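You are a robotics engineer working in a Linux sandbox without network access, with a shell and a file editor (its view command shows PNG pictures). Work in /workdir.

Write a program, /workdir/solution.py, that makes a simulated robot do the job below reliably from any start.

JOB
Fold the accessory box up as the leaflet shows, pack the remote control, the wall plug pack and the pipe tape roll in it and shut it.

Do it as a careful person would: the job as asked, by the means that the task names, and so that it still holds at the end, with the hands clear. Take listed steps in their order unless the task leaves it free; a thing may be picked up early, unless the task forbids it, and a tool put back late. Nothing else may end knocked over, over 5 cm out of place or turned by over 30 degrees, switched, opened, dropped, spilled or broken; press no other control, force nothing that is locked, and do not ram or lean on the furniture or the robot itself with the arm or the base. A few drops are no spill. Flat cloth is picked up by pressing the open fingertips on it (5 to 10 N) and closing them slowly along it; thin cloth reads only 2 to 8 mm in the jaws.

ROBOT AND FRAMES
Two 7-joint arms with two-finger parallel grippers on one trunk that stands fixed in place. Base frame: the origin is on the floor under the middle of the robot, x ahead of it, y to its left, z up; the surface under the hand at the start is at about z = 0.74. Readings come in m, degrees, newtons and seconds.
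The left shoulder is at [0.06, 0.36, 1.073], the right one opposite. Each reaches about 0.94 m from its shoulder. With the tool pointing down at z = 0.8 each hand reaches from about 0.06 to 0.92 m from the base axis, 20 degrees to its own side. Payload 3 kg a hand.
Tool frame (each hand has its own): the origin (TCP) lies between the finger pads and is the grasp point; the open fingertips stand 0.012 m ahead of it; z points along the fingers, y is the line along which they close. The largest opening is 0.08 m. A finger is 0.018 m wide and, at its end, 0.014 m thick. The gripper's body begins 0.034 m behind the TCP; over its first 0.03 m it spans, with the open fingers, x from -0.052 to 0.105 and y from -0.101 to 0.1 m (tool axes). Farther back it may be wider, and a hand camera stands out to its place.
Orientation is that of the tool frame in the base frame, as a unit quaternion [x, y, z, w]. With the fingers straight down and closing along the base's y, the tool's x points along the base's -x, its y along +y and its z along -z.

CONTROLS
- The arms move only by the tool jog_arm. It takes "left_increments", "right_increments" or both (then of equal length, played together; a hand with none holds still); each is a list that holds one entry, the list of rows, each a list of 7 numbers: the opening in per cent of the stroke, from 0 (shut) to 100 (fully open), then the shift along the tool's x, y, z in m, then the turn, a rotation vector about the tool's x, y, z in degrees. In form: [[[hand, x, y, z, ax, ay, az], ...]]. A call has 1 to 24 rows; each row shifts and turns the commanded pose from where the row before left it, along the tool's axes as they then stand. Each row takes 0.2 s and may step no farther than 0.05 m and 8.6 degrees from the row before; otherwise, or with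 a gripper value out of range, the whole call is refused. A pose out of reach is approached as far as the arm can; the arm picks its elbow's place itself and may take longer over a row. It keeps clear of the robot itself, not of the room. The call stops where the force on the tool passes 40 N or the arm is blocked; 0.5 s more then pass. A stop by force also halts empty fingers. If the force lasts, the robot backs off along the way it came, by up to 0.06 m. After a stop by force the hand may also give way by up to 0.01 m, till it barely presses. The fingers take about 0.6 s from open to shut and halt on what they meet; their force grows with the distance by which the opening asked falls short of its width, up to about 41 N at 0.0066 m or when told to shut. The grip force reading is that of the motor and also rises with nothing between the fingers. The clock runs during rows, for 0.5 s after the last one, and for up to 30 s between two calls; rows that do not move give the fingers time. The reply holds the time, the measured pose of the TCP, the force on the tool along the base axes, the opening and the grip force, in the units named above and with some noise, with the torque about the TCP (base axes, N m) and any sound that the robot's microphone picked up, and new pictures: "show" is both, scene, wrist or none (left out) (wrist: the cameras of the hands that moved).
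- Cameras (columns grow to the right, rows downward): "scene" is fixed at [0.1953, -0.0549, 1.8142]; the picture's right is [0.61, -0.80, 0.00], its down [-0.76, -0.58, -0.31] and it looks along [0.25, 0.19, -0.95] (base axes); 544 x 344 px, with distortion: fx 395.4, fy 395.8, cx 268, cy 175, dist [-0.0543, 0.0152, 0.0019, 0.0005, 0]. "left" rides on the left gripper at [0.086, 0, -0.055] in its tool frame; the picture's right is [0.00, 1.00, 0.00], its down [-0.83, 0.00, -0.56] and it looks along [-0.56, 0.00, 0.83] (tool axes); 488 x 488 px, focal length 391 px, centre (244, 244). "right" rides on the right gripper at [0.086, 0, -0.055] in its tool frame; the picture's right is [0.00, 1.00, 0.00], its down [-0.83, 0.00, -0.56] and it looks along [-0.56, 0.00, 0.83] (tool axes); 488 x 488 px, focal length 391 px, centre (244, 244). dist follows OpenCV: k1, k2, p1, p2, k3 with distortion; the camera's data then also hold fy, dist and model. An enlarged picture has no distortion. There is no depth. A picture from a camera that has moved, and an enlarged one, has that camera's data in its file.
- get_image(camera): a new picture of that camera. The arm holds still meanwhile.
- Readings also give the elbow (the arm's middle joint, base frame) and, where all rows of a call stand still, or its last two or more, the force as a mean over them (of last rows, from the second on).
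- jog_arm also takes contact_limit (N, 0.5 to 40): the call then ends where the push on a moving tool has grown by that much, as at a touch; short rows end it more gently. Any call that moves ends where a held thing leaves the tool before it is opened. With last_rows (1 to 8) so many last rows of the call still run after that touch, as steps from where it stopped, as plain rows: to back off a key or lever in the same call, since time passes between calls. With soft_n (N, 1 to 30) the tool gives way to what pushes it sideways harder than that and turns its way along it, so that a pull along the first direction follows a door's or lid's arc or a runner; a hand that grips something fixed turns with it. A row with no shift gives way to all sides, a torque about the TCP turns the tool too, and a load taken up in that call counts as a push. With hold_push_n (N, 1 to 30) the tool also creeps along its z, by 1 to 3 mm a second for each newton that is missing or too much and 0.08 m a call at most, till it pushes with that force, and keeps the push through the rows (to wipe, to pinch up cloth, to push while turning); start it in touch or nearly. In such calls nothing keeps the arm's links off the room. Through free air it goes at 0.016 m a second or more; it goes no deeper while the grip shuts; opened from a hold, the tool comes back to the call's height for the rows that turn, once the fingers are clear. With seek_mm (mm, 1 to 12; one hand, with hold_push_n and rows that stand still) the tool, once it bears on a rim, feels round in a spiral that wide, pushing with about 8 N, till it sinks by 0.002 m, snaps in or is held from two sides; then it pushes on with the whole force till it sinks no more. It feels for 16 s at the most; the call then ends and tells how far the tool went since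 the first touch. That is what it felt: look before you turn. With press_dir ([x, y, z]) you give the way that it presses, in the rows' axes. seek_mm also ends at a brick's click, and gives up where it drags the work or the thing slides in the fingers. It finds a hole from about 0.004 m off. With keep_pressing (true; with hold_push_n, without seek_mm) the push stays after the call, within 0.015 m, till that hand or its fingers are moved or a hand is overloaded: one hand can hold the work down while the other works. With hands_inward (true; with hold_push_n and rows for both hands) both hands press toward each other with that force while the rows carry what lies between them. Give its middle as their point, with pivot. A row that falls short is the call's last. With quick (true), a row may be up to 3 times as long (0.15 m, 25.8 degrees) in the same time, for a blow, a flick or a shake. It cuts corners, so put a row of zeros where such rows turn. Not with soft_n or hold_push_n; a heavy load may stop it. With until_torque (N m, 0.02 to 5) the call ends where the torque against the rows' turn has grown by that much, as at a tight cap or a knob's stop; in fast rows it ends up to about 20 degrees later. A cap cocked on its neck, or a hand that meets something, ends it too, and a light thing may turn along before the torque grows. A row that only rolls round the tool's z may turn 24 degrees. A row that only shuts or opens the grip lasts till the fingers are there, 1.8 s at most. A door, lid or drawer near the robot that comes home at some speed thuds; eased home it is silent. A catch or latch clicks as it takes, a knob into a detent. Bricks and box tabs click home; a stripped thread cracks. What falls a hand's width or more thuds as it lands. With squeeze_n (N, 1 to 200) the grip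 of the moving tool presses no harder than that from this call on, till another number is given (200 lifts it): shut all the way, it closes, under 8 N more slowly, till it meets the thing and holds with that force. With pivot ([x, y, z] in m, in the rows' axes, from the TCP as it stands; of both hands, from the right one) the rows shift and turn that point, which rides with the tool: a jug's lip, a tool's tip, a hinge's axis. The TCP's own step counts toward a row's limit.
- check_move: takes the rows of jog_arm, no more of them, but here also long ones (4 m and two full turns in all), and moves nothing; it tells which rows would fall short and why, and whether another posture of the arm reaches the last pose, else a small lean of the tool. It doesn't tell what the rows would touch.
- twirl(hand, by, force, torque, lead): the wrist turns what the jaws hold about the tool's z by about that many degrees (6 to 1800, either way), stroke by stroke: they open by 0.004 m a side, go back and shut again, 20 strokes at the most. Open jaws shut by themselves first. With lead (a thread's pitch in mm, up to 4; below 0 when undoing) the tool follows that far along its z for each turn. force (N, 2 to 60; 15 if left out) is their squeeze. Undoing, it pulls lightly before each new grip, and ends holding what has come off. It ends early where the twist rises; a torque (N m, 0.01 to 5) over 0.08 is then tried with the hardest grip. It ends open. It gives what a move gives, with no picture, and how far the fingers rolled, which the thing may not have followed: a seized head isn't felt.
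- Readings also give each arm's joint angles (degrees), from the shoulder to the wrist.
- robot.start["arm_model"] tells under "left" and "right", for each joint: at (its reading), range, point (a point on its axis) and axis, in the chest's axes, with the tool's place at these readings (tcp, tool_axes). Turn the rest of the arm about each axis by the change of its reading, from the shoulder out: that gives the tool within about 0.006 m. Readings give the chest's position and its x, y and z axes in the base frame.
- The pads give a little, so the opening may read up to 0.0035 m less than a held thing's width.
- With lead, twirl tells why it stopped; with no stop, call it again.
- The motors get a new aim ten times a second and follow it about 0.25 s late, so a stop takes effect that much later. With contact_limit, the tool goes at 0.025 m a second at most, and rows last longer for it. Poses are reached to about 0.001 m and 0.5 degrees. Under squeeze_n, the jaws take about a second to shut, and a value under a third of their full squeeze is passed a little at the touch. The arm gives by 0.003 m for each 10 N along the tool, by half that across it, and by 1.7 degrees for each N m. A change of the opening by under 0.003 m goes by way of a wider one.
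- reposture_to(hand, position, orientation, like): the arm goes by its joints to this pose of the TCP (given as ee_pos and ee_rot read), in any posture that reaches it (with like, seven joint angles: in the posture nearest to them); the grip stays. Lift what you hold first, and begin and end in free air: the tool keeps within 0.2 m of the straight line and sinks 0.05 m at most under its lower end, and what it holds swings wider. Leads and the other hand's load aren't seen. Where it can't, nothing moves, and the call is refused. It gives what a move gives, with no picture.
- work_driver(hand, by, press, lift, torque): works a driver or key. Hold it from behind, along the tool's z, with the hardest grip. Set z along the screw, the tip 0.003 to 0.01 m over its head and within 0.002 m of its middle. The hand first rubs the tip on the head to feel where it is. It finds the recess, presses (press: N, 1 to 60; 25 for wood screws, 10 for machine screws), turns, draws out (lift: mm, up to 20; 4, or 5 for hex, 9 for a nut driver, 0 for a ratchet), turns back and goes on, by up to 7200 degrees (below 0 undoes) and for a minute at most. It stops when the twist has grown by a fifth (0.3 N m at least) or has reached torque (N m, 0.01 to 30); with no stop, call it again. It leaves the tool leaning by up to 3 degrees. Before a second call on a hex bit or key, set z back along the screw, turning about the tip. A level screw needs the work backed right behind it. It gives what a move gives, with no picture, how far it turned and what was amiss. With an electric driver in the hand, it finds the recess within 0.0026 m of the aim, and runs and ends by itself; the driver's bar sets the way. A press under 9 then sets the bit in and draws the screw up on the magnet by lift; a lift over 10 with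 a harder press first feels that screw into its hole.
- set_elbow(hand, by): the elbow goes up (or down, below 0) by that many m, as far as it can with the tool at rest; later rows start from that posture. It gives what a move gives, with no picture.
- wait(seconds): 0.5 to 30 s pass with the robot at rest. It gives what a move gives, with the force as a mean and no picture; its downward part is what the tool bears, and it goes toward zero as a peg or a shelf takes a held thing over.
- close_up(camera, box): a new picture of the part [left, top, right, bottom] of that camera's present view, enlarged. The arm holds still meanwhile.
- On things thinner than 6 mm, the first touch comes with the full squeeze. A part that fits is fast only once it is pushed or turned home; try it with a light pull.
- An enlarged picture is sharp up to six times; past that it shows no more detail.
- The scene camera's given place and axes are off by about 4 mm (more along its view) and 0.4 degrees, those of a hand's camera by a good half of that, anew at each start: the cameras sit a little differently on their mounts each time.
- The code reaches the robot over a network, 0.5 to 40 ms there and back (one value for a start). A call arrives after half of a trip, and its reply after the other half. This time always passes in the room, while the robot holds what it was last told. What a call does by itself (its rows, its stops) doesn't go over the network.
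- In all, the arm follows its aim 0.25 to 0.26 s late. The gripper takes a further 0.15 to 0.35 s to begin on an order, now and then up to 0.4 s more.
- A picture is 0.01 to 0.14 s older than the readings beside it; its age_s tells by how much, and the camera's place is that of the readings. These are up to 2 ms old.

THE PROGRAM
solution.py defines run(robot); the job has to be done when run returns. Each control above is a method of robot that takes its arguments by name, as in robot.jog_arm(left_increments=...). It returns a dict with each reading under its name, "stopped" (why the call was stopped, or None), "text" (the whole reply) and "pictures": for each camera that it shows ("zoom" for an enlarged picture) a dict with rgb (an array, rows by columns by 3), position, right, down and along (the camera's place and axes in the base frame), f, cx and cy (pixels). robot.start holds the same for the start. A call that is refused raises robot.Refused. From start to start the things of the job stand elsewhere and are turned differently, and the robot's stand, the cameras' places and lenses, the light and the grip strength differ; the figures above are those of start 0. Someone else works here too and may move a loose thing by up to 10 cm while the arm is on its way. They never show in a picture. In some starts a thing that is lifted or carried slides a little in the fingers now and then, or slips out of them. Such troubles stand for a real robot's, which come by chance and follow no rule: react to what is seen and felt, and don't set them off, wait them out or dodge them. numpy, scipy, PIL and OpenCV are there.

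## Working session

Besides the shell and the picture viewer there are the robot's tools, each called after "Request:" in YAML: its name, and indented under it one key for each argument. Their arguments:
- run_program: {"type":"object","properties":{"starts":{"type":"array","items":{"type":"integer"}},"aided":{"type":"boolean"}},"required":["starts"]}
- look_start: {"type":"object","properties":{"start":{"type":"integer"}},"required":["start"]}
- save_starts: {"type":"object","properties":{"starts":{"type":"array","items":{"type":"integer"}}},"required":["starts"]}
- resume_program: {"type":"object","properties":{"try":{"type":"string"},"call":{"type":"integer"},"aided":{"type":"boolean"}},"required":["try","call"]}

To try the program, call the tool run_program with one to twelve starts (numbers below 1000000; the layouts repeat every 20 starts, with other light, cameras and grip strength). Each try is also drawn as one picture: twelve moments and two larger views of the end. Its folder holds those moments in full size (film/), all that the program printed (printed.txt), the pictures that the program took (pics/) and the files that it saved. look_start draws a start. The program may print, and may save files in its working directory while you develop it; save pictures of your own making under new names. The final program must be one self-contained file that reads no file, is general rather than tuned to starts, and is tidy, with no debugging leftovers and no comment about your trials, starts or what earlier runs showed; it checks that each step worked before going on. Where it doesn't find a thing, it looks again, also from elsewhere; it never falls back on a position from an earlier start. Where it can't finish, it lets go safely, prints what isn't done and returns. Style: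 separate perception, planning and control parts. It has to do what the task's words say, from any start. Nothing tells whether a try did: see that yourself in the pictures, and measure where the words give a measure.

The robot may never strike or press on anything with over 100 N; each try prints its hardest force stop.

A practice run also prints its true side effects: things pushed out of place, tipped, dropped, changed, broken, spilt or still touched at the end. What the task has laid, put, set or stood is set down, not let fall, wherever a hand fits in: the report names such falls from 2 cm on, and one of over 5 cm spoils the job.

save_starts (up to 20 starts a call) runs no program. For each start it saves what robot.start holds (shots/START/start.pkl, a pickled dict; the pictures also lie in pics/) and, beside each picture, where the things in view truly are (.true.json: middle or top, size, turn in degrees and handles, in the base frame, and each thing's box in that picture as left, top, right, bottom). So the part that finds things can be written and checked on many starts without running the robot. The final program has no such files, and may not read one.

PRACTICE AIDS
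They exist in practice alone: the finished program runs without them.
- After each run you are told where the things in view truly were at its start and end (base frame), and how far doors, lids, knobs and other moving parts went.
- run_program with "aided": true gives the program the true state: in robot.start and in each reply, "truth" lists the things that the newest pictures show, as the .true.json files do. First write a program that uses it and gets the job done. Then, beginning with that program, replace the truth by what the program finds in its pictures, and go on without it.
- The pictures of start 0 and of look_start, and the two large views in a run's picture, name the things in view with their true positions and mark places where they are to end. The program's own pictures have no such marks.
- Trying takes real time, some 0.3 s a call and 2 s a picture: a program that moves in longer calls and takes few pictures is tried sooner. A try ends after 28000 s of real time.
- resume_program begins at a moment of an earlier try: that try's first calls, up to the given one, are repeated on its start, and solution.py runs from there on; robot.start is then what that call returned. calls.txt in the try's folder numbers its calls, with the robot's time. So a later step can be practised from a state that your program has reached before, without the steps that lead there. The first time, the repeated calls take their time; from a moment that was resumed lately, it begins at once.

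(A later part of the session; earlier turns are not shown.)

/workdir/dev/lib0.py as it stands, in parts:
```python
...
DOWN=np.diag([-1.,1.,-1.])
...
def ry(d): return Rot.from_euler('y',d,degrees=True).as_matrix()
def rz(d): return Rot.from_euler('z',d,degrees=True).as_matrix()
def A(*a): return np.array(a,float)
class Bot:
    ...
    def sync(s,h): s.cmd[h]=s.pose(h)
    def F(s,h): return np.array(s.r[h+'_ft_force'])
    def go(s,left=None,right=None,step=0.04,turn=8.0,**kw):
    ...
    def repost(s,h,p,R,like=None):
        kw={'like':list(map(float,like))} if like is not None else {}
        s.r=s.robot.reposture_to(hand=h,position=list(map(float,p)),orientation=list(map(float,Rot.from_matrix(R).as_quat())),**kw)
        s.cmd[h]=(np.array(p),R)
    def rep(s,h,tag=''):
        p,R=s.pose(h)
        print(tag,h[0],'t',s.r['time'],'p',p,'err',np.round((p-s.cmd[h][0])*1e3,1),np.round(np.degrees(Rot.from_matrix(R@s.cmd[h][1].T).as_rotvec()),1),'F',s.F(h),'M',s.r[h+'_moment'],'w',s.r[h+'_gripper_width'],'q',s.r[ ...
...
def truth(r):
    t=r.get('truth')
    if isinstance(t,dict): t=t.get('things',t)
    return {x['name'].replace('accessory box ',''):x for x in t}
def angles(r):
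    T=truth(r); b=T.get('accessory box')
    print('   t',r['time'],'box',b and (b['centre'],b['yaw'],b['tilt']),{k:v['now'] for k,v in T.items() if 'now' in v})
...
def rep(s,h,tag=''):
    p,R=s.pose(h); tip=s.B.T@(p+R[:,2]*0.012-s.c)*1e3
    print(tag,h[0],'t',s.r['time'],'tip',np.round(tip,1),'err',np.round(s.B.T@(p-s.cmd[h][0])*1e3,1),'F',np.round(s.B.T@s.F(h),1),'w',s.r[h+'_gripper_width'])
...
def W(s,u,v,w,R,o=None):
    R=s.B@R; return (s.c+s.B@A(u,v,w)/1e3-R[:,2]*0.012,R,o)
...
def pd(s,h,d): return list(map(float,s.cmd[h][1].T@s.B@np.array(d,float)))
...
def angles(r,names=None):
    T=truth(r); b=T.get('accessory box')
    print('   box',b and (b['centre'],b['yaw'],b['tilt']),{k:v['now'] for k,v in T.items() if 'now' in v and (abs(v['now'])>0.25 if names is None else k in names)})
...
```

View /workdir/pics/rect_clean.png

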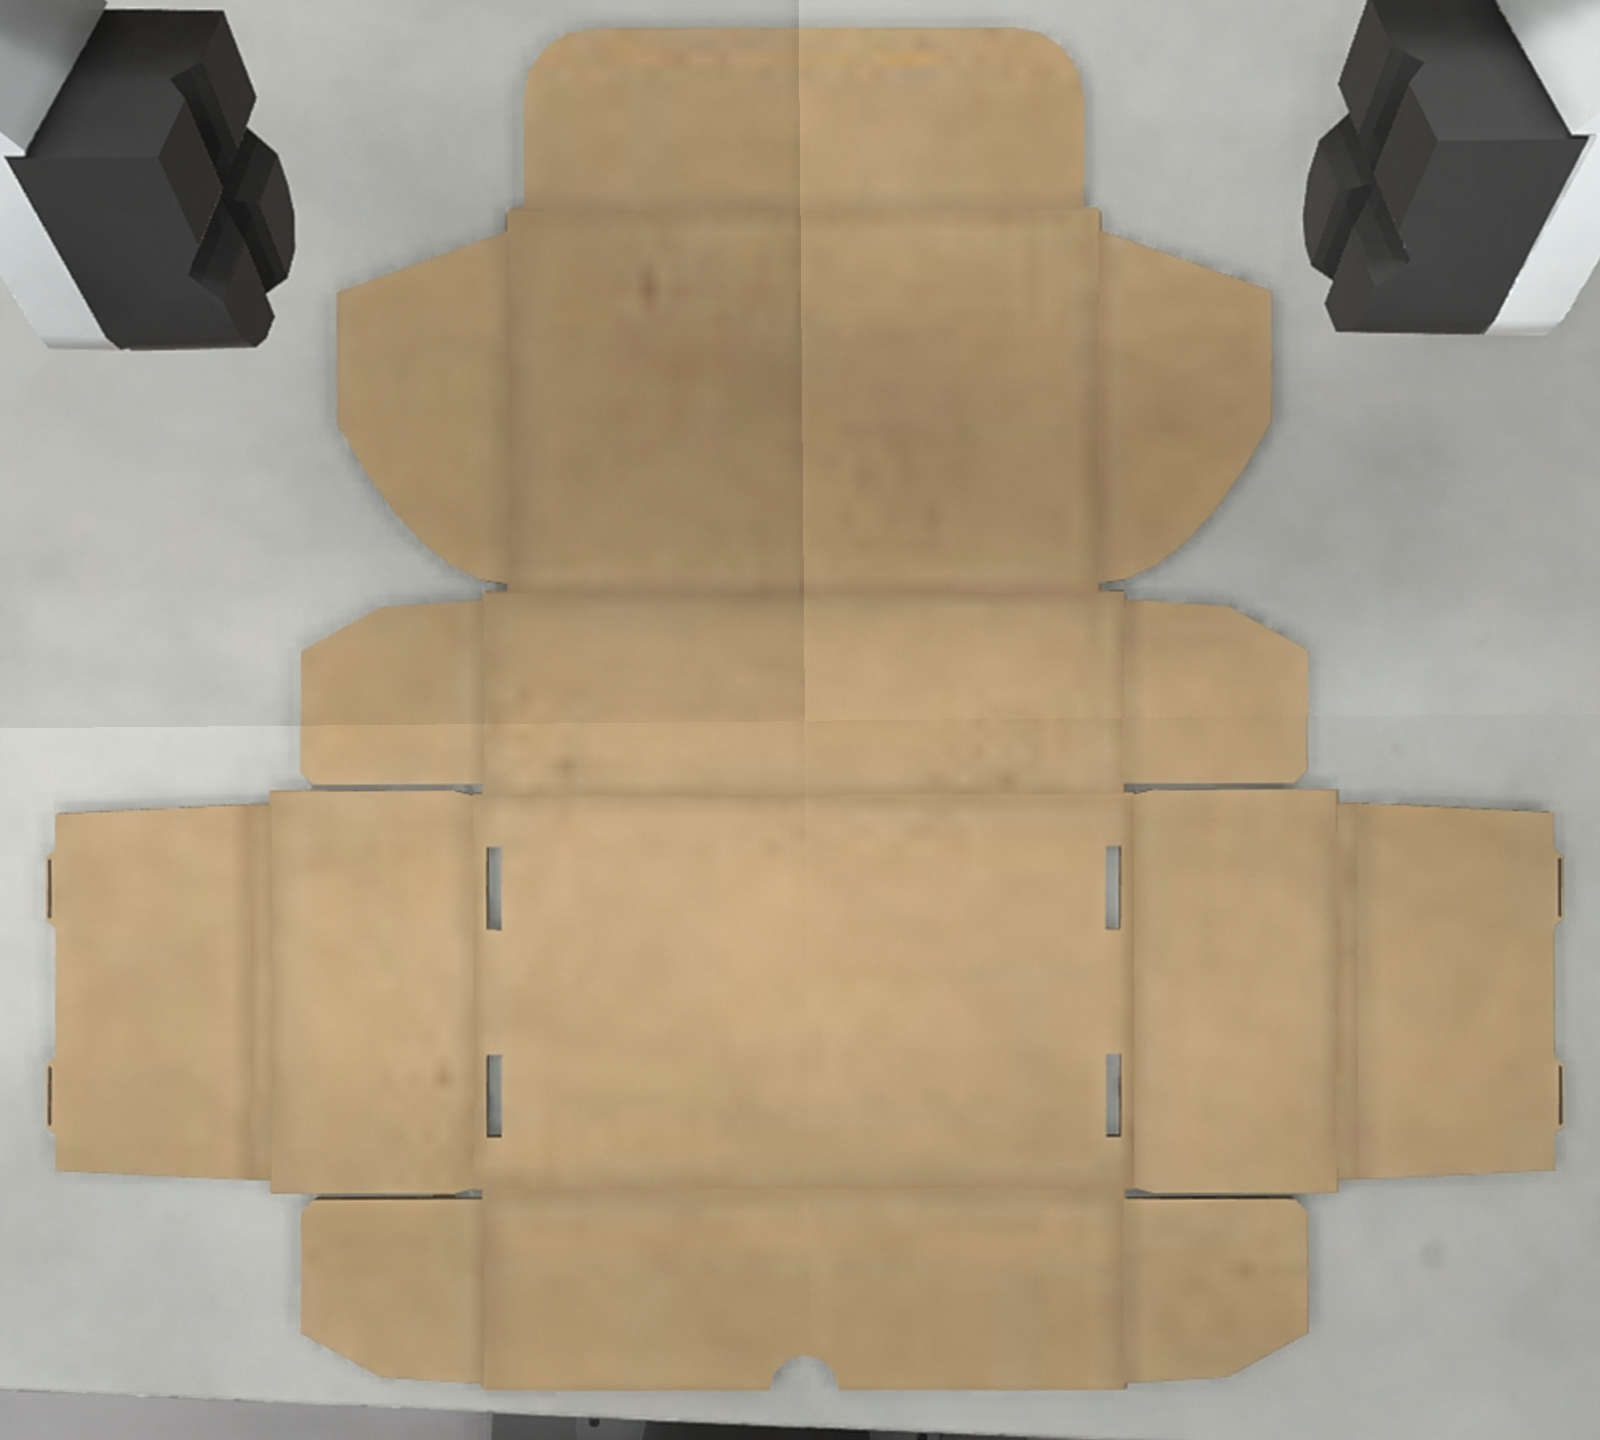

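```bash
cd /workdir; for d in runs/00[2-6]*; do echo $d; ls $d/pics | tr '\n' ' '; echo; done; cat dev/mont.py
```

```text
runs/002_start1
000_left.json 000_left.png 000_right.json 000_right.png 000_scene.json 000_scene.png 003_scene.json 003_scene.png 004_zoom.json 004_zoom.png 005_zoom.json 005_zoom.png 006_zoom.json 006_zoom.png 007_zoom.json 007_zoom.png 008_zoom.json 008_zoom.png 009_zoom.json 009_zoom.png 010_zoom.json 010_zoom.png 011_zoom.json 011_zoom.png 012_zoom.json 012_zoom.png 
runs/003_start1
000_left.json 000_left.png 000_right.json 000_right.png 000_scene.json 000_scene.png 002_right.json 002_right.png 003_zoom.json 003_zoom.png 004_zoom.json 004_zoom.png 005_zoom.json 005_zoom.png 006_zoom.json 006_zoom.png 007_right.json 007_right.png 009_right.json 009_right.png 010_right.json 010_right.png 016_right.json 016_right.png 017_zoom.json 017_zoom.png 019_right.json 019_right.png 020_zoom.json 020_zoom.png 021_scene.json 021_scene.png 
runs/004_start1
000_left.json 000_left.png 000_right.json 000_right.png 000_scene.json 000_scene.png 014_right.json 014_right.png 017_right.json 017_right.png 
runs/005_start1
000_left.json 000_left.png 000_right.json 000_right.png 000_scene.json 000_scene.png 008_right.json 008_right.png 010_right.json 010_right.png 011_right.json 011_right.png 012_right.json 012_right.png 013_right.json 013_right.png 017_right.json 017_right.png 
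runs/006_start1
000_left.json 000_left.png 000_right.json 000_right.png 000_scene.json 000_scene.png 004_right.json 004_right.png 004_scene.json 004_scene.png 015_right.json 015_right.png 027_right.json 027_right.png 037_right.json 037_right.png 
import sys,glob
from PIL import Image,ImageDraw
def mont(fs,out,cols=3,scale=1.0):
    ims=[Image.open(f).convert('RGB') for f in fs]
    if scale!=1: ims=[i.resize((int(i.width*scale),int(i.height*scale)),Image.LANCZOS) for i in ims]
    w=max(i.width for i in ims);h=max(i.height for i in ims)
    W=Image.new('RGB',(w*min(cols,len(ims)),h*((len(ims)+cols-1)//cols)))
    for k,(i,f) in enumerate(zip(ims,fs)):
        ImageDraw.Draw(i).text((3,3),f.split('/')[-1],fill=(255,0,0))
        W.paste(i,((k%cols)*w,(k//cols)*h))
    W.save(out)
if __name__=='__main__':
    a=sys.argv[1:]; cols=3; scale=1.0
    while a[0].startswith('-'):
        if a[0]=='-c': cols=int(a[1])
        if a[0]=='-s': scale=float(a[1])
        a=a[2:]
    mont(a,'/workdir/pics/m.png',cols,scale)
```

```bash
cd /workdir; python3 dev/mont.py -c 3 -s 0.9 runs/002_start1/pics/00[4-9]_zoom.png
```

```text
(no output)
```

View /workdir/pics/m.png

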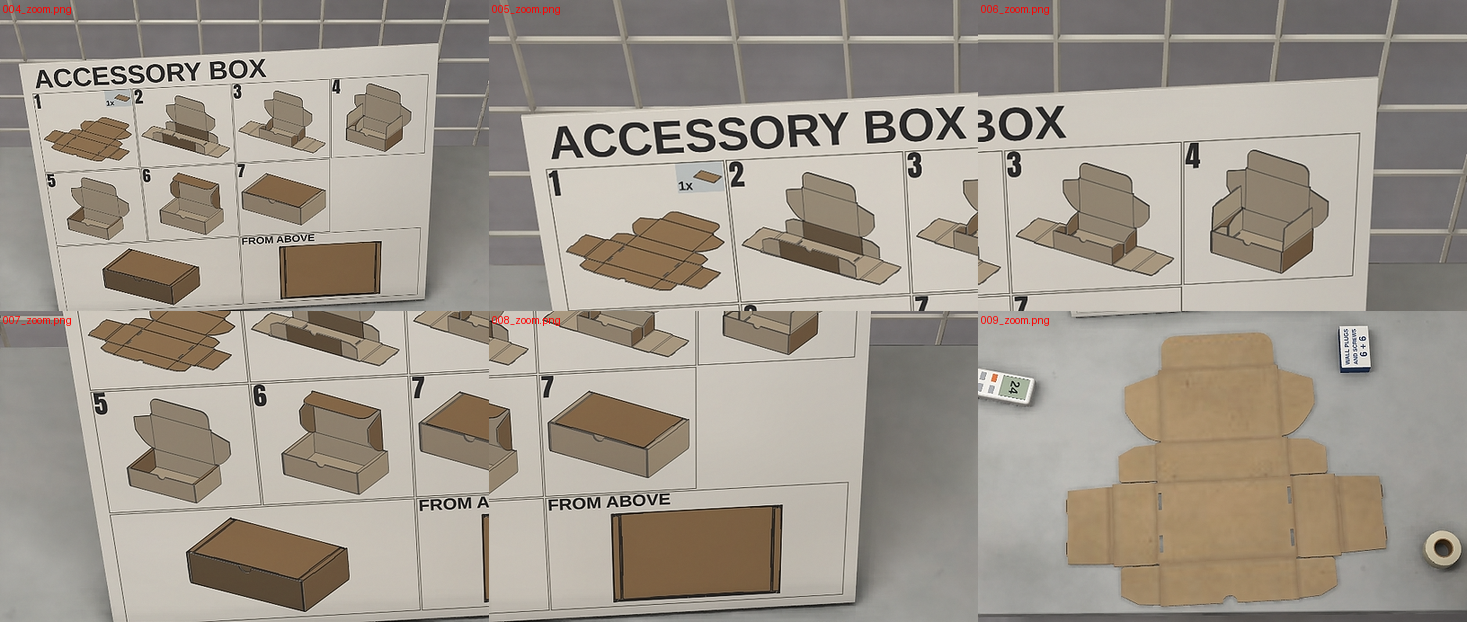

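```bash
cd /workdir; for i in 6 7 8 9; do echo "== e$i"; cat dev/e$i.py; done; for r in 010 011 012 013; do echo == $r; cut -c1-170 runs/${r}_start1/printed.txt | head -42; done
```

```text
== e6
def run(robot):
    t0=time.time()
    b=Bot(robot); b.c=A(0.458,-0.0152,0.74); b.B=rz(2.55); W=b.W
    RL=ry(42)@rz(0)@DOWN; RR=DOWN
    b.rep('left')
    for k in range(8):
        b.go(right=W(-134.5+k*0.6,-42,0.8,RR)); b.rep('left'); b.rep('right'); print(b.r['left_moment'])
    angles(b.r)
    print(time.time()-t0)
== e7
def run(robot):
    t0=time.time()
    b=Bot(robot); b.c=A(0.4595,-0.0157,0.74); b.B=rz(2.55); W=b.W
    RR=DOWN
    a0=0
    p,R=b.cmd['right']
    b.go(right=[(p,R)]*4,hold_push_n=11,press_dir=b.pd('right',[1,0,0])); b.rep('right'); b.rep('left')
    for a in (3,6,9,12,15,20,25,30,40):
        p,R=b.cmd['right']
        d=lambda a: b.B@A(-np.cos(np.radians(a)),0,np.sin(np.radians(a)))*0.062
        b.go(right=[(p+d(x)-d(a0),R) for x in list(np.linspace(a0,a,4)[1:])+[a]*3],hold_push_n=11 if a<22 else 5,press_dir=b.pd('right',[1,0,0])); b.rep('right',a); angles(b.r); a0=a; assert truth(b.r)['front wall']['now']>a/3
    b.sync('right')
    def mean(): 
        b.r=robot.wait(seconds=1); b.rep('right'); angles(b.r)
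    for u in (-95,-82,-70,-58,-46):
        b.go(right=W(u,-40,32,RR),step=0.01); mean()
        b.go(right=W(u-40,-40,32,RR),step=0.02); angles(b.r)
        if u in(-70,-46):
            b.r=robot.wait(seconds=5); angles(b.r)
    b.go(right=W(-100,-40,32,RR),show='both')
    print(time.time()-t0)
== e8
def run(robot):
    t0=time.time()
    b=Bot(robot); b.c=A(0.458,-0.0152,0.74); b.B=rz(2.55); W=b.W
    RL=rz(-90)@DOWN; RR=rz(90)@DOWN
    b.go(left=W(0,60,200,RL,100),right=W(0,-250,200,RR,0))
    b.go(left=W(0,60,8,RL),right=W(0,-247,8,RR)); b.rep('left'); b.rep('right')
    b.go(left=[W(0,60,8,RL)]*3,hold_push_n=18,show='both'); b.rep('left'); angles(b.r)
    b.go(right=[W(0,-247,3,RR)]*3,hold_push_n=2); b.rep('right'); b.sync('right')
    p,R=b.cmd['right']
    b.go(right=[(p,R)]*5,hold_push_n=5,press_dir=b.pd('right',[0,1,0])); b.rep('right'); angles(b.r); b.rep('left')
    a0=0
    for a in (4,8,12,16,20,30,40,50,60):
        p,R=b.cmd['right']
        d=lambda a: b.B@A(0,-np.cos(np.radians(a)),np.sin(np.radians(a)))*0.131
        m=np.radians((a+a0)/2)
        b.go(right=[(p+d(x)-d(a0),R) for x in list(np.linspace(a0,a,5)[1:])+[a]*3],hold_push_n=5,press_dir=b.pd('right',[0,np.cos(m),-np.sin(m)])); b.rep('right',a); angles(b.r); a0=a
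        m=np.radians(a); F=b.B.T@b.F('right'); print('      radial %.1f moment %.3f'%(F@A(0,-np.cos(m),np.sin(m)),-F@A(0,np.sin(m),np.cos(m))*0.131))
        if truth(b.r)['right outer wall']['now']<a/3: return
    b.sync('right'); t=b.tip('right')
    b.go(right=W(0,t[1]-60,t[2]+20,RR),show='both'); angles(b.r)
    b.r=robot.wait(seconds=5); angles(b.r)
    print(time.time()-t0)
== e9
def run(robot):
    t0=time.time()
    b=Bot(robot); b.c=A(0.458,-0.0152,0.74); b.B=rz(2.55); W=b.W
    RL=rz(170)@DOWN
    b.repost('left',*W(30,30,200,RL)[:2]); b.go(right=W(-136,-200,250,DOWN,0))
    b.go(left=W(30,10,8,RL))
    b.go(left=[W(30,10,8,RL)]*3,hold_push_n=22); b.rep('left'); print(b.r['left_joint angles'])
    b.go(right=[W(-137,-40,100,DOWN),W(-137,-40,20,DOWN)],show='both'); angles(b.r)
    for name,RR,o,off,F,top in (('side',DOWN,0,9,7,16),('pad',ry(-6)@rz(-90)@DOWN,60,-24,7,16),('side',DOWN,0,9,7,40)):
        print(name)
        T=truth(b.r); u0=-123.5-off-2.5+(b.B.T@(A(*T['accessory box']['centre'])-b.c))[0]*1e3
        b.go(right=[W(u0,-40,30,RR,o),W(u0,-40,8,RR)])
        b.go(right=W(u0,-40,-3,RR),step=0.002,contact_limit=3); b.rep('right')
        p,R=b.cmd['right']; p=p-A(0,0,0.0003)
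        b.go(right=[(p,R)]*6,hold_push_n=F,press_dir=b.pd('right',[1,0,0])); b.rep('right'); angles(b.r)
        a0=0
        for a in range(8,top+1,8):
            p,R=b.cmd['right']
            d=lambda a: b.B@A(-np.cos(np.radians(a)),0,np.sin(np.radians(a)))*0.062
            m=np.radians((a+a0)/2)
            b.go(right=[(p+d(x)-d(a0),R) for x in list(np.linspace(a0,a,3)[1:])],hold_push_n=F,press_dir=b.pd('right',[np.cos(m),0,-np.sin(m)])); b.rep('right',a); angles(b.r); a0=a
            if truth(b.r)['front wall']['now']<a/3: break
        b.sync('right'); t=b.tip('right')
        b.go(right=W(u0-8,-40,t[2],RR)); angles(b.r); b.rep('left')
    b.r=robot.wait(seconds=5); angles(b.r)
    print(time.time()-t0)
== 010
5 r t 15.3 tip [-132.1  -42.2    5.9] err [ 0.9 -0.6  0.2] F [-4.1 -0.  -1.4] w 0.0
   box ([0.46, -0.016, 0.741], -87.0, 0) {'front wall': 4.7}
10 r t 16.4 tip [-130.6  -41.7   11.9] err [ 1.7 -0.   0.8] F [-0.7  0.6 -1.1] w 0.0
   box ([0.46, -0.016, 0.741], -87.0, 0) {}
Traceback (most recent call last):
  File "solution.py", line 96, in run
    b.go(right=[(p+d(x)-d(a0),R) for x in np.linspace(a0,a,4)[1:]],hold_push_n=5,press_dir=b.pd('right',[1,0,0])); b.rep('right',a); angles(b.r); a0=a; assert truth(b.r)[
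                                                                                                                                                               ^^^^^^^^^^^
AssertionError
== 011
STOP stopped in row 2 (left hand): the force on the tool passed its limit at 40 N (the readings are from after the stop); the commanded pose is now the measured one
 r t 14.9 tip [-131.8  -42.     0.3] err [0. 0. 0.] F [0.1 0.4 0. ] w 0.0
 l t 14.9 tip [21.   0.5  9.2] err [1.  0.1 0.3] F [0.4 0.7 1.1] w 0.0802
3 r t 16.7 tip [-115.4  -42.     3.8] err [16.3 -0.   0.3] F [-0.9  0.   0.6] w 0.0
   box ([0.474, -0.014, 0.741], -86.0, 0) {}
Traceback (most recent call last):
  File "solution.py", line 98, in run
    b.go(right=[(p+d(x)-d(a0),R) for x in list(np.linspace(a0,a,4)[1:])+[a]*3],hold_push_n=11 if a<22 else 5,press_dir=b.pd('right',[1,0,0])); b.rep('right',a); angles(b.
                                                                                                                                                                          
AssertionError
== 012
 l t 4.7 tip [-0.4 59.3  8.3] err [-0.5 -0.7  0.3] F [-0.7  0.4  0.3] w 0.0802
 r t 4.7 tip [   1.  -246.2    8.2] err [1.  0.7 0.2] F [-0.2  0.1 -0.7] w 0.0
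 l t 5.8 tip [-0.6 58.9  3. ] err [-0.6 -1.1 -5. ] F [-5.4  5.  21.3] w 0.0802
   box ([0.458, -0.015, 0.741], -87.0, 0) {}
 r t 7.0 tip [  -0.  -246.4    1.4] err [ 0.   0.6 -1.6] F [ 0.5 -0.  -0.2] w 0.0
 r t 8.5 tip [  -0.1 -242.9    1.6] err [-0.   3.5  0.2] F [ 0.2 -4.9 -0.7] w 0.0
   box ([0.458, -0.015, 0.741], -87.0, 0) {}
 l t 8.5 tip [-0.5 58.9  3. ] err [-0.5 -1.1 -5. ] F [-4.8  5.2 20.1] w 0.0802
4 r t 10.5 tip [   0.1 -242.5   10.6] err [0.1 3.6 0.1] F [-0.6 -5.1  0.1] w 0.0
   box ([0.458, -0.015, 0.741], -87.0, 0) {'right inner wall': 1.8, 'right wall top': 2.0, 'right outer wall': 2.0}
      radial 5.1 moment 0.033
8 r t 12.4 tip [   0.3 -241.1   20.5] err [0.2 4.  0.9] F [-0.4 -5.5  0.2] w 0.0
   box ([0.459, -0.015, 0.741], -87.0, 0) {'right inner wall': 4.7, 'right wall top': 4.9, 'right outer wall': 3.5}
      radial 5.5 moment 0.074
12 r t 14.4 tip [   0.3 -239.2   28.8] err [0.3 4.3 0.2] F [ 0.2 -3.1  0.6] w 0.0
   box ([0.459, -0.015, 0.741], -87.0, 0) {'right inner wall': 6.5, 'right wall top': 6.9, 'right outer wall': 5.4}
      radial 3.2 moment 0.008
16 r t 16.4 tip [   0.3 -236.6   37.7] err [0.2 4.7 0.2] F [ 0.7 -4.2  1. ] w 0.0
   box ([0.459, -0.015, 0.741], -87.0, 0) {'right inner wall': 8.0, 'right wall top': 8.5, 'right outer wall': 7.7}
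      radial 4.3 moment 0.027
20 r t 18.3 tip [  -0.1 -228.5   46. ] err [-0.1 10.  -0.2] F [-0.2  0.2 -0.1] w 0.0
   box ([0.459, -0.015, 0.741], -87.0, 0) {'right outer wall': 0.4}
      radial -0.2 moment 0.003
== 013
 l t 8.7 tip [30.6 10.   3.1] err [ 0.6  0.  -4.9] F [-5.4  6.9 21.6] w 0.0799
[1.3, 44.1, 36.2, 118.7, -48.9, 33.1, -114.7]
   box ([0.459, -0.016, 0.741], -87.0, 0) {}
side
STOP stopped in row 6 (right hand): the force on the tool passed its limit at 40 N (the reading
 r t 13.8 tip [-135.2  -38.8    0.3] err [0. 0. 0.] F [-0.1  0.   0.7] w 0.0019
 r t 16.1 tip [-124.7  -39.2    0.4] err [10.5 -0.4  0.4] F [-0.4  0.3 -0.5] w 0.0004
   box ([0.466, -0.015, 0.741], -87.0, 0) {}
8 r t 17.0 tip [-119.2  -38.6    7.9] err [15.4  0.3 -0.7] F [ 0.2  1.3 -0.2] w 0.0004
   box ([0.469, -0.015, 0.741], -87.0, 0) {'front wall': 1.2}
   box ([0.47, -0.015, 0.741], -87.0, 0) {'front wall': 1.2}
 l t 17.7 tip [30.9  9.8  3.3] err [ 0.9 -0.2 -4.7] F [-0.2  0.   0.4] w 0.0798
pad
STOP stopped in row 13 (right hand): the force on the tool passed its limit at 40 N (the readin
STOP stopped in row 1 (right hand): the force on the tool changed by as much as was asked (hand
 r t 21.8 tip [-92.  -36.4  23.8] err [0. 0. 0.] F [-0.1  0.5 -0.6] w 0.0484
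 r t 23.6 tip [-87.7 -36.   23.2] err [ 4.1  0.3 -0.3] F [-4.1 -0.6 -0.2] w 0.0484
   box ([0.469, -0.015, 0.741], -87.0, 0) {'front wall': 1.2}
8 r t 24.5 tip [-86.8 -36.   30.2] err [ 4.6  0.4 -1.9] F [-5.9  0.7 -4.7] w 0.0484
   box ([0.469, -0.015, 0.741], -87.0, 0) {'front wall': 1.2}
   box ([0.469, -0.015, 0.741], -87.0, 0) {'front wall': 1.2}
 l t 25.3 tip [31.7  8.5  4.3] err [ 2.3 -1.7 -3.7] F [ 4.1 -2.3 -1.9] w 0.0798
side
STOP stopped in row 6 (right hand): the force on the tool changed by as much as was asked; the 
 r t 30.4 tip [-122.4  -39.7    0.6] err [0. 0. 0.] F [ 0.1 -0.9  1.1] w 0.0
 r t 32.2 tip [-114.3  -39.     0.4] err [8.1 0.7 0.1] F [-0.6  1.4  2.6] w 0.0
   box ([0.476, -0.012, 0.742], -87.0, 0) {}
8 r t 33.1 tip [-110.7  -39.9    8.4] err [11.2 -0.2 -0.5] F [0.1 0.1 0.5] w 0.0
   box ([0.478, -0.012, 0.742], -87.0, 0) {'front wall': 0.5}
   box ([0.479, -0.012, 0.742], -87.0, 0) {'front wall': 0.5}
 l t 33.9 tip [31.8  8.5  4.3] err [ 2.3 -1.7 -3.7] F [0.5 0.6 0.4] w 0.0798
   box ([0.479, -0.012, 0.742], -87.0, 0) {'front wall': 0.5}
69.38350296020508
```

```bash
cd /workdir
cat > dev/e11.py <<'E'
def run(robot):
    t0=time.time()
    b=Bot(robot); b.c=A(0.458,-0.0152,0.74); b.B=rz(2.55); W=b.W
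    RL=rz(175)@DOWN; RR=ry(2)@DOWN
    b.repost('left',*W(40,-5,200,RL)[:2]); b.go(right=W(-140,-45,100,RR,0))
    b.go(left=W(40,-5,8,RL),right=W(-134.5,-45,6,RR))
    b.go(left=[W(40,-5,8,RL)]*3,hold_push_n=22); b.rep('left')
    tgt=A(-134.5,-45,0.7); cmd=A(-134.5,-45,2.5)
    for k in range(3):
        b.go(right=W(*cmd,RR),step=0.002); b.rep('right'); cmd=cmd+(tgt-b.tip('right'))
    p,R=b.cmd['right']
    b.go(right=[(p,R)]*7,hold_push_n=12,press_dir=b.pd('right',[1,0,0])); b.rep('right'); b.rep('left'); angles(b.r)
    a0=0
    d=lambda a: b.B@A(-np.cos(np.radians(a)),0,np.sin(np.radians(a)))*0.062
    for a in (6,12,18,24,32,40,50,60,70):
        p,R=b.cmd['right']
        m=np.radians((a+a0)/2)
        b.go(right=[(p+d(x)-d(a0),R) for x in list(np.linspace(a0,a,4)[1:])],hold_push_n=12,press_dir=b.pd('right',[np.cos(m),0,-np.sin(m)])); b.rep('right',a); angles(b.r); a0=a
        n=truth(b.r)['front wall']['now']; m=np.radians(n); F=b.B.T@b.F('right'); print('      radial %.1f moment %.3f'%(F@A(-np.cos(m),0,np.sin(m)),-F@A(np.sin(m),0,np.cos(m))*0.062))
        if n<a/3: break
    b.sync('right'); t=b.tip('right')
    b.go(right=W(t[0]-60,t[1],t[2]+10,RR),show='both'); angles(b.r); b.rep('left')
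    b.r=robot.wait(seconds=3); angles(b.r)
    print(time.time()-t0)
E
cat dev/lib0.py dev/e11.py > solution.py
```

```text
(no output)
```

Request:
run_program:
  starts: [1]
  aided: true

```text
start 1: the program ran to its end; ended at 22 s after 11 calls; force stops 2, the hardest at 40 N; side effects: kit box is still touched; picture: runs/015_start1/film.png
truly, at the start (base frame, m): accessory box middle [0.458, -0.015, 0.741], turned -87.0 degrees; remote control middle [0.672, 0.346, 0.749], turned 169.0 degrees; accessory box inside top [0.462, -0.015, 0.743], turned -87.0 degrees; wall plug pack middle [0.729, -0.217, 0.751], turned 1.0 degrees; pipe tape roll middle [0.408, -0.331, 0.752], turned 105.0 degrees; accessory box left lid wing middle [0.638, 0.108, 0.741], turned to 0.0 degrees (shut 90.0, open 0.0); accessory box left back ear middle [0.544, 0.116, 0.741], turned to 0.0 degrees (shut 90.0, open 0.0); accessory box left inner wall middle [0.449, 0.189, 0.741], turned to 0.0 degrees (shut 90.0, open 0.0); accessory box left wall top middle [0.451, 0.155, 0.741], turned to 0.0 degrees (shut 90.0, open 0.0); accessory box left outer wall middle [0.452, 0.12, 0.741], turned to 0.0 degrees (shut 90.0, open 0.0); accessory box right inner wall middle [0.467, -0.219, 0.741], turned to 0.0 degrees (shut 90.0, open 0.0); accessory box lid middle [0.643, -0.007, 0.741], turned to -0.0 degrees (shut 90.0, open 0.0); accessory box right wall top middle [0.466, -0.185, 0.741], turned to 0.0 degrees (shut 90.0, open 0.0); accessory box back wall middle [0.551, -0.011, 0.741], turned to -0.0 degrees (shut 90.0, open 0.0); accessory box tuck flap middle [0.73, -0.003, 0.741], turned to -0.0 degrees (shut 90.0, open 0.0); accessory box right outer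 wall middle [0.464, -0.15, 0.741], turned to 0.0 degrees (shut 90.0, open 0.0)
truly, at the end (base frame, m): accessory box middle [0.47, -0.016, 0.741], turned -87.0 degrees; remote control middle [0.672, 0.346, 0.749], turned 169.0 degrees; wall plug pack middle [0.729, -0.217, 0.751], turned 1.0 degrees; accessory box back wall middle [0.563, -0.011, 0.741], turned to -0.0 degrees (shut 90.0, open 0.0); accessory box front wall middle [0.378, -0.021, 0.742], turned to 0.3 degrees (shut 90.0, open 0.0); accessory box right front ear middle [0.386, -0.148, 0.742], turned to 0.0 degrees (shut 90.0, open 0.0); accessory box right outer wall middle [0.478, -0.15, 0.742], turned to 0.0 degrees (shut 90.0, open 0.0); accessory box right back ear middle [0.569, -0.138, 0.742], turned to 0.0 degrees (shut 90.0, open 0.0); accessory box left outer wall middle [0.463, 0.119, 0.742], turned to 0.0 degrees (shut 90.0, open 0.0); accessory box left back ear middle [0.555, 0.117, 0.742], turned to 0.0 degrees (shut 90.0, open 0.0); accessory box lid middle [0.655, -0.006, 0.741], turned to 0.0 degrees (shut 90.0, open 0.0); accessory box right wall top middle [0.479, -0.185, 0.742], turned to -0.0 degrees (shut 90.0, open 0.0); accessory box left front ear middle [0.372, 0.107, 0.742], turned to 0.0 degrees (shut 90.0, open 0.0); accessory box right lid wing middle [0.662, -0.121, 0.742], turned to 0.0 degrees (shut 90.0, open 0.0); accessory box left lid wing middle [0.649, 0.11, 0.742], turned to 0.0 degrees (shut 90.0, open 0.0); accessory box right inner wall middle [0.481, -0.219, 0.742], turned to -0.0 degrees (shut 90.0, open 0.0)
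truly, parts that move: accessory box left lid wing turns from 90 (shut) to 0 (open) degrees: 0 at the start, 0 to 0 on the way, 0 at the end; accessory box left back ear turns from 90 (shut) to 0 (open) degrees: 0 at the start, 0 to 0 on the way, 0 at the end; accessory box left inner wall turns from 90 (shut) to 0 (open) degrees: 0 at the start, 0 to 0 on the way, 0 at the end; accessory box left wall top turns from 90 (shut) to 0 (open) degrees: 0 at the start, 0 to 0 on the way, -0 at the end; accessory box left outer wall turns from 90 (shut) to 0 (open) degrees: 0 at the start, 0 to 0 on the way, 0 at the end; accessory box right inner wall turns from 90 (shut) to 0 (open) degrees: 0 at the start, 0 to 0 on the way, -0 at the end; accessory box lid turns from 90 (shut) to 0 (open) degrees: -0 at the start, -0 to -0 on the way, 0 at the end; accessory box right wall top turns from 90 (shut) to 0 (open) degrees: 0 at the start, 0 to 0 on the way, -0 at the end
STOP stopped in row 3 (left hand): the force on the tool passed its limit at 40 N (the readings
 l t 11.8 tip [41.2 -5.8  3.2] err [0. 0. 0.] F [ 0.9 -1.1  0.2] w 0.0802
 r t 12.7 tip [-134.2  -44.1    2.5] err [0.3 0.9 0. ] F [ 0.   0.3 -0.1] w 0.0002
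 r t 13.6 tip [-135.   -44.8    1.1] err [-0.2  1.1  0.4] F [-0.5  0.7 -0.5] w 0.0002
 r t 14.4 tip [-134.2  -45.6    0.6] err [0.  0.5 0.3] F [-2.2  1.2  4.6] w 0.0002
STOP stopped in row 5 (right hand): the force on the tool passed its limit at 40 N (the reading
 r t 15.8 tip [-127.7  -45.9    0.9] err [0. 0. 0.] F [0.3 0.6 1.9] w 0.0057
 l t 15.8 tip [41.  -5.7  3.3] err [-0.2  0.1  0.1] F [ 0.5 -0.4 -0.2] w 0.0802
   box ([0.464, -0.016, 0.741], -87.0, 0) {}
6 r t 17.0 tip [-115.4  -45.9    7.1] err [12.  -0.  -0.3] F [-0.2 -0.1 -0.5] w 0.0
   box ([0.47, -0.016, 0.741], -87.0, 0) {'front wall': 0.3}
      radial 0.2 moment 0.031
   box ([0.47, -0.016, 0.741], -87.0, 0) {'front wall': 0.3}
 l t 17.9 tip [41.1 -5.8  3.3] err [-0.1  0.   0.1] F [-0.4  0.1  1.2] w 0.0802
   box ([0.47, -0.016, 0.741], -87.0, 0) {'front wall': 0.3}
30.584705352783203
```

```bash
cd /workdir
python3 - <<'E'
s=open('dev/e11.py').read()
s=s.replace("b.go(left=[W(40,-5,8,RL)]*3,hold_push_n=22); b.rep('left')","b.go(left=W(40,-5,-4,RL),step=0.0009); b.rep('left')")
s=s.replace("tgt=A(-134.5,-45,0.7)","tgt=A(-135,-45,1.3)").replace("range(3)","range(2)").replace("cmd=A(-134.5,-45,2.5)","cmd=A(-135,-45,2.5)")
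s=s.replace("    b.go(right=[(p,R)]*7,","    b.go(right=(p+b.B@A(0.004,0,0),R),step=0.001,contact_limit=3); b.rep('right'); p,R=b.cmd['right']\n    b.go(right=[(p,R)]*4,")
open('dev/e11.py','w').write(s)
E
cat dev/lib0.py dev/e11.py > solution.py
```

```text
(no output)
```

Request:
run_program:
  starts: [1]
  aided: true

```text
start 1: the program ran to its end; ended at 25 s after 11 calls; force stops 0; side effects: kit box is still touched; picture: runs/016_start1/film.png
truly, at the start (base frame, m): accessory box middle [0.458, -0.015, 0.741], turned -87.0 degrees; remote control middle [0.672, 0.346, 0.749], turned 169.0 degrees; accessory box inside top [0.462, -0.015, 0.743], turned -87.0 degrees; wall plug pack middle [0.729, -0.217, 0.751], turned 1.0 degrees; pipe tape roll middle [0.408, -0.331, 0.752], turned 105.0 degrees; accessory box left lid wing middle [0.638, 0.108, 0.741], turned to 0.0 degrees (shut 90.0, open 0.0); accessory box left back ear middle [0.544, 0.116, 0.741], turned to 0.0 degrees (shut 90.0, open 0.0); accessory box left inner wall middle [0.449, 0.189, 0.741], turned to 0.0 degrees (shut 90.0, open 0.0); accessory box left wall top middle [0.451, 0.155, 0.741], turned to 0.0 degrees (shut 90.0, open 0.0); accessory box left outer wall middle [0.452, 0.12, 0.741], turned to 0.0 degrees (shut 90.0, open 0.0); accessory box right inner wall middle [0.467, -0.219, 0.741], turned to 0.0 degrees (shut 90.0, open 0.0); accessory box lid middle [0.643, -0.007, 0.741], turned to -0.0 degrees (shut 90.0, open 0.0); accessory box right wall top middle [0.466, -0.185, 0.741], turned to 0.0 degrees (shut 90.0, open 0.0); accessory box back wall middle [0.551, -0.011, 0.741], turned to -0.0 degrees (shut 90.0, open 0.0); accessory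 box tuck flap middle [0.73, -0.003, 0.741], turned to -0.0 degrees (shut 90.0, open 0.0); accessory box right outer wall middle [0.464, -0.15, 0.741], turned to 0.0 degrees (shut 90.0, open 0.0)
truly, at the end (base frame, m): accessory box middle [0.479, -0.014, 0.741], turned -86.0 degrees; remote control middle [0.672, 0.346, 0.749], turned 169.0 degrees; wall plug pack middle [0.729, -0.217, 0.751], turned 1.0 degrees; accessory box back wall middle [0.572, -0.007, 0.741], turned to -0.0 degrees (shut 90.0, open 0.0); accessory box front wall middle [0.386, -0.02, 0.742], turned to 1.2 degrees (shut 90.0, open 0.0); accessory box right outer wall middle [0.488, -0.148, 0.742], turned to 0.0 degrees (shut 90.0, open 0.0); accessory box right front ear middle [0.396, -0.147, 0.742], turned to 0.0 degrees (shut 90.0, open 0.0); accessory box right back ear middle [0.579, -0.135, 0.742], turned to 0.0 degrees (shut 90.0, open 0.0); accessory box left back ear middle [0.562, 0.12, 0.742], turned to 0.0 degrees (shut 90.0, open 0.0); accessory box right wall top middle [0.49, -0.183, 0.742], turned to 0.0 degrees (shut 90.0, open 0.0); accessory box lid middle [0.663, -0.001, 0.741], turned to 0.0 degrees (shut 90.0, open 0.0); accessory box left front ear middle [0.379, 0.107, 0.742], turned to 0.0 degrees (shut 90.0, open 0.0); accessory box right lid wing middle [0.671, -0.116, 0.742], turned to 0.0 degrees (shut 90.0, open 0.0); accessory box right inner wall middle [0.492, -0.217, 0.742], turned to -0.0 degrees (shut 90.0, open 0.0); accessory box left lid wing middle [0.656, 0.114, 0.742], turned to 0.0 degrees (shut 90.0, open 0.0); accessory box left inner wall middle [0.465, 0.19, 0.742], turned to -0.0 degrees (shut 90.0, open 0.0)
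truly, parts that move: accessory box left lid wing turns from 90 (shut) to 0 (open) degrees: 0 at the start, 0 to 0 on the way, 0 at the end; accessory box left back ear turns from 90 (shut) to 0 (open) degrees: 0 at the start, 0 to 0 on the way, 0 at the end; accessory box left inner wall turns from 90 (shut) to 0 (open) degrees: 0 at the start, 0 to 0 on the way, -0 at the end; accessory box left wall top turns from 90 (shut) to 0 (open) degrees: 0 at the start, 0 to 0 on the way, -0 at the end; accessory box left outer wall turns from 90 (shut) to 0 (open) degrees: 0 at the start, 0 to 0 on the way, 0 at the end; accessory box right inner wall turns from 90 (shut) to 0 (open) degrees: 0 at the start, 0 to 0 on the way, -0 at the end; accessory box lid turns from 90 (shut) to 0 (open) degrees: -0 at the start, -0 to -0 on the way, 0 at the end; accessory box right wall top turns from 90 (shut) to 0 (open) degrees: 0 at the start, 0 to 0 on the way, 0 at the end
 l t 14.2 tip [40.8 -6.2  2.9] err [ 0.8 -1.2  6.9] F [-4.6  3.7 15.4] w 0.0801
 r t 15.2 tip [-135.   -44.2    2.2] err [-0.   0.7 -0.3] F [ 0.1 -0.  -0.2] w 0.0002
 r t 15.9 tip [-135.6  -45.2    1.3] err [-0.6  0.5 -0.3] F [ 0.2 -0.2  0.1] w 0.0002
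STOP stopped in row 4 (right hand): the force on the tool changed by as much as was asked; the 
 r t 17.4 tip [-132.1  -45.2    1.1] err [0. 0. 0.] F [-0.5  0.2 -0.1] w 0.0002
 r t 18.8 tip [-119.   -45.2    1.3] err [13.1  0.   0.2] F [-0.6  1.7  0. ] w 0.0002
 l t 18.8 tip [40.8 -6.3  3.1] err [ 0.8 -1.3  7.1] F [-0.9 -0.1  0.2] w 0.0802
   box ([0.472, -0.014, 0.741], -87.0, 0) {}
6 r t 20.3 tip [-109.9  -45.3    6.4] err [21.9 -0.1 -1.2] F [ 0.1 -0.3  0.3] w 0.0002
   box ([0.479, -0.014, 0.741], -86.0, 0) {'front wall': 1.3}
      radial -0.1 moment -0.019
   box ([0.479, -0.014, 0.741], -86.0, 0) {'front wall': 1.2}
 l t 21.2 tip [40.8 -6.1  3.1] err [ 0.8 -1.1  7.1] F [-0.4  1.2  6.4] w 0.0802
   box ([0.479, -0.014, 0.741], -86.0, 0) {'front wall': 1.2}
35.636332988739014
```

```bash
cd /workdir
python3 - <<'E'
s=open('dev/e11.py').read()
s=s.replace("b.go(left=W(40,-5,-4,RL),step=0.0009); b.rep('left')","b.go(left=W(40,-5,-1,RL),step=0.0009); b.rep('left'); b.go(left=[b.cmd['left']]*5,hold_push_n=22,keep_pressing=True); b.rep('left')")
s=s.replace("step=0.001,contact_limit=3); b.rep('right');","step=0.001); b.rep('right'); b.rep('left');")
open('dev/e11.py','w').write(s)
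E
cat dev/lib0.py dev/e11.py > solution.py
```

```text
(no output)
```

Request:
run_program:
  starts: [1]
  aided: true

```text
start 1: the program ran to its end; ended at 24 s after 12 calls; force stops 1, the hardest at 40 N; side effects: kit box is still touched; picture: runs/017_start1/film.png
truly, at the start (base frame, m): accessory box middle [0.458, -0.015, 0.741], turned -87.0 degrees; remote control middle [0.672, 0.346, 0.749], turned 169.0 degrees; accessory box inside top [0.462, -0.015, 0.743], turned -87.0 degrees; wall plug pack middle [0.729, -0.217, 0.751], turned 1.0 degrees; pipe tape roll middle [0.408, -0.331, 0.752], turned 105.0 degrees; accessory box left lid wing middle [0.638, 0.108, 0.741], turned to 0.0 degrees (shut 90.0, open 0.0); accessory box left back ear middle [0.544, 0.116, 0.741], turned to 0.0 degrees (shut 90.0, open 0.0); accessory box left inner wall middle [0.449, 0.189, 0.741], turned to 0.0 degrees (shut 90.0, open 0.0); accessory box left wall top middle [0.451, 0.155, 0.741], turned to 0.0 degrees (shut 90.0, open 0.0); accessory box left outer wall middle [0.452, 0.12, 0.741], turned to 0.0 degrees (shut 90.0, open 0.0); accessory box right inner wall middle [0.467, -0.219, 0.741], turned to 0.0 degrees (shut 90.0, open 0.0); accessory box lid middle [0.643, -0.007, 0.741], turned to -0.0 degrees (shut 90.0, open 0.0); accessory box right wall top middle [0.466, -0.185, 0.741], turned to 0.0 degrees (shut 90.0, open 0.0); accessory box back wall middle [0.551, -0.011, 0.741], turned to -0.0 degrees (shut 90.0, open 0.0); accessory box tuck flap middle [0.73, -0.003, 0.741], turned to -0.0 degrees (shut 90.0, open 0.0); accessory box right outer wall middle [0.464, -0.15, 0.741], turned to 0.0 degrees (shut 90.0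, open 0.0)
truly, at the end (base frame, m): accessory box middle [0.479, -0.013, 0.741], turned -86.0 degrees; remote control middle [0.672, 0.346, 0.749], turned 169.0 degrees; wall plug pack middle [0.729, -0.217, 0.751], turned 1.0 degrees; accessory box back wall middle [0.572, -0.006, 0.741], turned to -0.0 degrees (shut 90.0, open 0.0); accessory box front wall middle [0.387, -0.02, 0.742], turned to 0.5 degrees (shut 90.0, open 0.0); accessory box right outer wall middle [0.489, -0.148, 0.742], turned to 0.0 degrees (shut 90.0, open 0.0); accessory box right front ear middle [0.397, -0.147, 0.742], turned to 0.0 degrees (shut 90.0, open 0.0); accessory box right back ear middle [0.58, -0.133, 0.742], turned to 0.0 degrees (shut 90.0, open 0.0); accessory box left back ear middle [0.561, 0.121, 0.742], turned to 0.0 degrees (shut 90.0, open 0.0); accessory box right wall top middle [0.492, -0.183, 0.742], turned to -0.0 degrees (shut 90.0, open 0.0); accessory box lid middle [0.663, 0.001, 0.741], turned to 0.0 degrees (shut 90.0, open 0.0); accessory box left front ear middle [0.378, 0.107, 0.742], turned to 0.0 degrees (shut 90.0, open 0.0); accessory box right inner wall middle [0.495, -0.217, 0.742], turned to -0.0 degrees (shut 90.0, open 0.0); accessory box right lid wing middle [0.673, -0.114, 0.742], turned to 0.0 degrees (shut 90.0, open 0.0); accessory box left lid wing middle [0.655, 0.116, 0.742], turned to 0.0 degrees (shut 90.0, open 0.0); accessory box left inner wall middle [0.463, 0.19, 0.742], turned to -0.0 degrees (shut 90.0, open 0.0)
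truly, parts that move: accessory box left lid wing turns from 90 (shut) to 0 (open) degrees: 0 at the start, 0 to 0 on the way, 0 at the end; accessory box left back ear turns from 90 (shut) to 0 (open) degrees: 0 at the start, 0 to 0 on the way, 0 at the end; accessory box left inner wall turns from 90 (shut) to 0 (open) degrees: 0 at the start, 0 to 0 on the way, -0 at the end; accessory box left wall top turns from 90 (shut) to 0 (open) degrees: 0 at the start, 0 to 0 on the way, 0 at the end; accessory box left outer wall turns from 90 (shut) to 0 (open) degrees: 0 at the start, 0 to 0.1 on the way, 0 at the end; accessory box right inner wall turns from 90 (shut) to 0 (open) degrees: 0 at the start, 0 to 0 on the way, -0 at the end; accessory box lid turns from 90 (shut) to 0 (open) degrees: -0 at the start, -0 to -0 on the way, 0 at the end; accessory box right wall top turns from 90 (shut) to 0 (open) degrees: 0 at the start, 0 to 0 on the way, -0 at the end
 l t 13.2 tip [40.6 -5.5  3.1] err [ 0.6 -0.5  4.1] F [-1.8  1.8  9.5] w 0.0802
 l t 14.8 tip [41.2 -6.   3. ] err [ 1.1 -1.   4. ] F [-4.7  7.4 22.9] w 0.0802
 r t 15.7 tip [-135.7  -44.1    2.5] err [-0.7  0.9  0. ] F [-0.3  0.4 -0.7] w 0.0002
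 r t 16.5 tip [-134.1  -44.7    0.9] err [ 0.2  1.2 -0.4] F [-0.6  0.2  1. ] w 0.0002
STOP stopped in row 3 (left hand): the force on the tool passed its limit at 40 N (the readings
 r t 17.5 tip [-133.6  -46.2    0.8] err [0. 0. 0.] F [ 0.3 -0.7 -0.2] w 0.0002
 l t 17.5 tip [41.6 -7.1  3.7] err [ 1.5 -2.1  4.7] F [ 0.4 -1.7  0.5] w 0.0802
 r t 18.8 tip [-119.3  -45.7    0.9] err [14.3  0.5  0.1] F [ 0.3 -1.1  0.4] w 0.0002
 l t 18.8 tip [41.2 -6.7  3.4] err [ 1.1 -1.6  4.4] F [-0.6 -0.4  0.2] w 0.0802
   box ([0.471, -0.015, 0.741], -86.0, 0) {}
6 r t 19.9 tip [-107.8  -46.     6.5] err [25.4  0.2 -0.8] F [-0.2 -1.2  0.2] w 0.0002
   box ([0.479, -0.013, 0.741], -86.0, 0) {'front wall': 0.5}
      radial 0.2 moment -0.012
   box ([0.479, -0.013, 0.742], -86.0, 0) {'front wall': 0.5}
 l t 20.9 tip [41.4 -6.7  3.5] err [ 1.3 -1.6  4.5] F [0.7 0.1 0.2] w 0.0802
   box ([0.479, -0.013, 0.741], -86.0, 0) {'front wall': 0.5}
32.586053133010864
```

```bash
cd /workdir; cut -c1-200 $(ls -d runs/* | tail -1)/printed.txt
```

```text
 l t 13.2 tip [40.6 -5.5  3.1] err [ 0.6 -0.5  4.1] F [-1.8  1.8  9.5] w 0.0802
 l t 14.8 tip [41.2 -6.   3. ] err [ 1.1 -1.   4. ] F [-4.7  7.4 22.9] w 0.0802
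 r t 15.7 tip [-135.7  -44.1    2.5] err [-0.7  0.9  0. ] F [-0.3  0.4 -0.7] w 0.0002
 r t 16.5 tip [-134.1  -44.7    0.9] err [ 0.2  1.2 -0.4] F [-0.6  0.2  1. ] w 0.0002
STOP stopped in row 3 (left hand): the force on the tool passed its limit at 40 N (the readings
 r t 17.5 tip [-133.6  -46.2    0.8] err [0. 0. 0.] F [ 0.3 -0.7 -0.2] w 0.0002
 l t 17.5 tip [41.6 -7.1  3.7] err [ 1.5 -2.1  4.7] F [ 0.4 -1.7  0.5] w 0.0802
 r t 18.8 tip [-119.3  -45.7    0.9] err [14.3  0.5  0.1] F [ 0.3 -1.1  0.4] w 0.0002
 l t 18.8 tip [41.2 -6.7  3.4] err [ 1.1 -1.6  4.4] F [-0.6 -0.4  0.2] w 0.0802
   box ([0.471, -0.015, 0.741], -86.0, 0) {}
6 r t 19.9 tip [-107.8  -46.     6.5] err [25.4  0.2 -0.8] F [-0.2 -1.2  0.2] w 0.0002
   box ([0.479, -0.013, 0.741], -86.0, 0) {'front wall': 0.5}
      radial 0.2 moment -0.012
   box ([0.479, -0.013, 0.742], -86.0, 0) {'front wall': 0.5}
 l t 20.9 tip [41.4 -6.7  3.5] err [ 1.3 -1.6  4.5] F [0.7 0.1 0.2] w 0.0802
   box ([0.479, -0.013, 0.741], -86.0, 0) {'front wall': 0.5}
32.586053133010864
```

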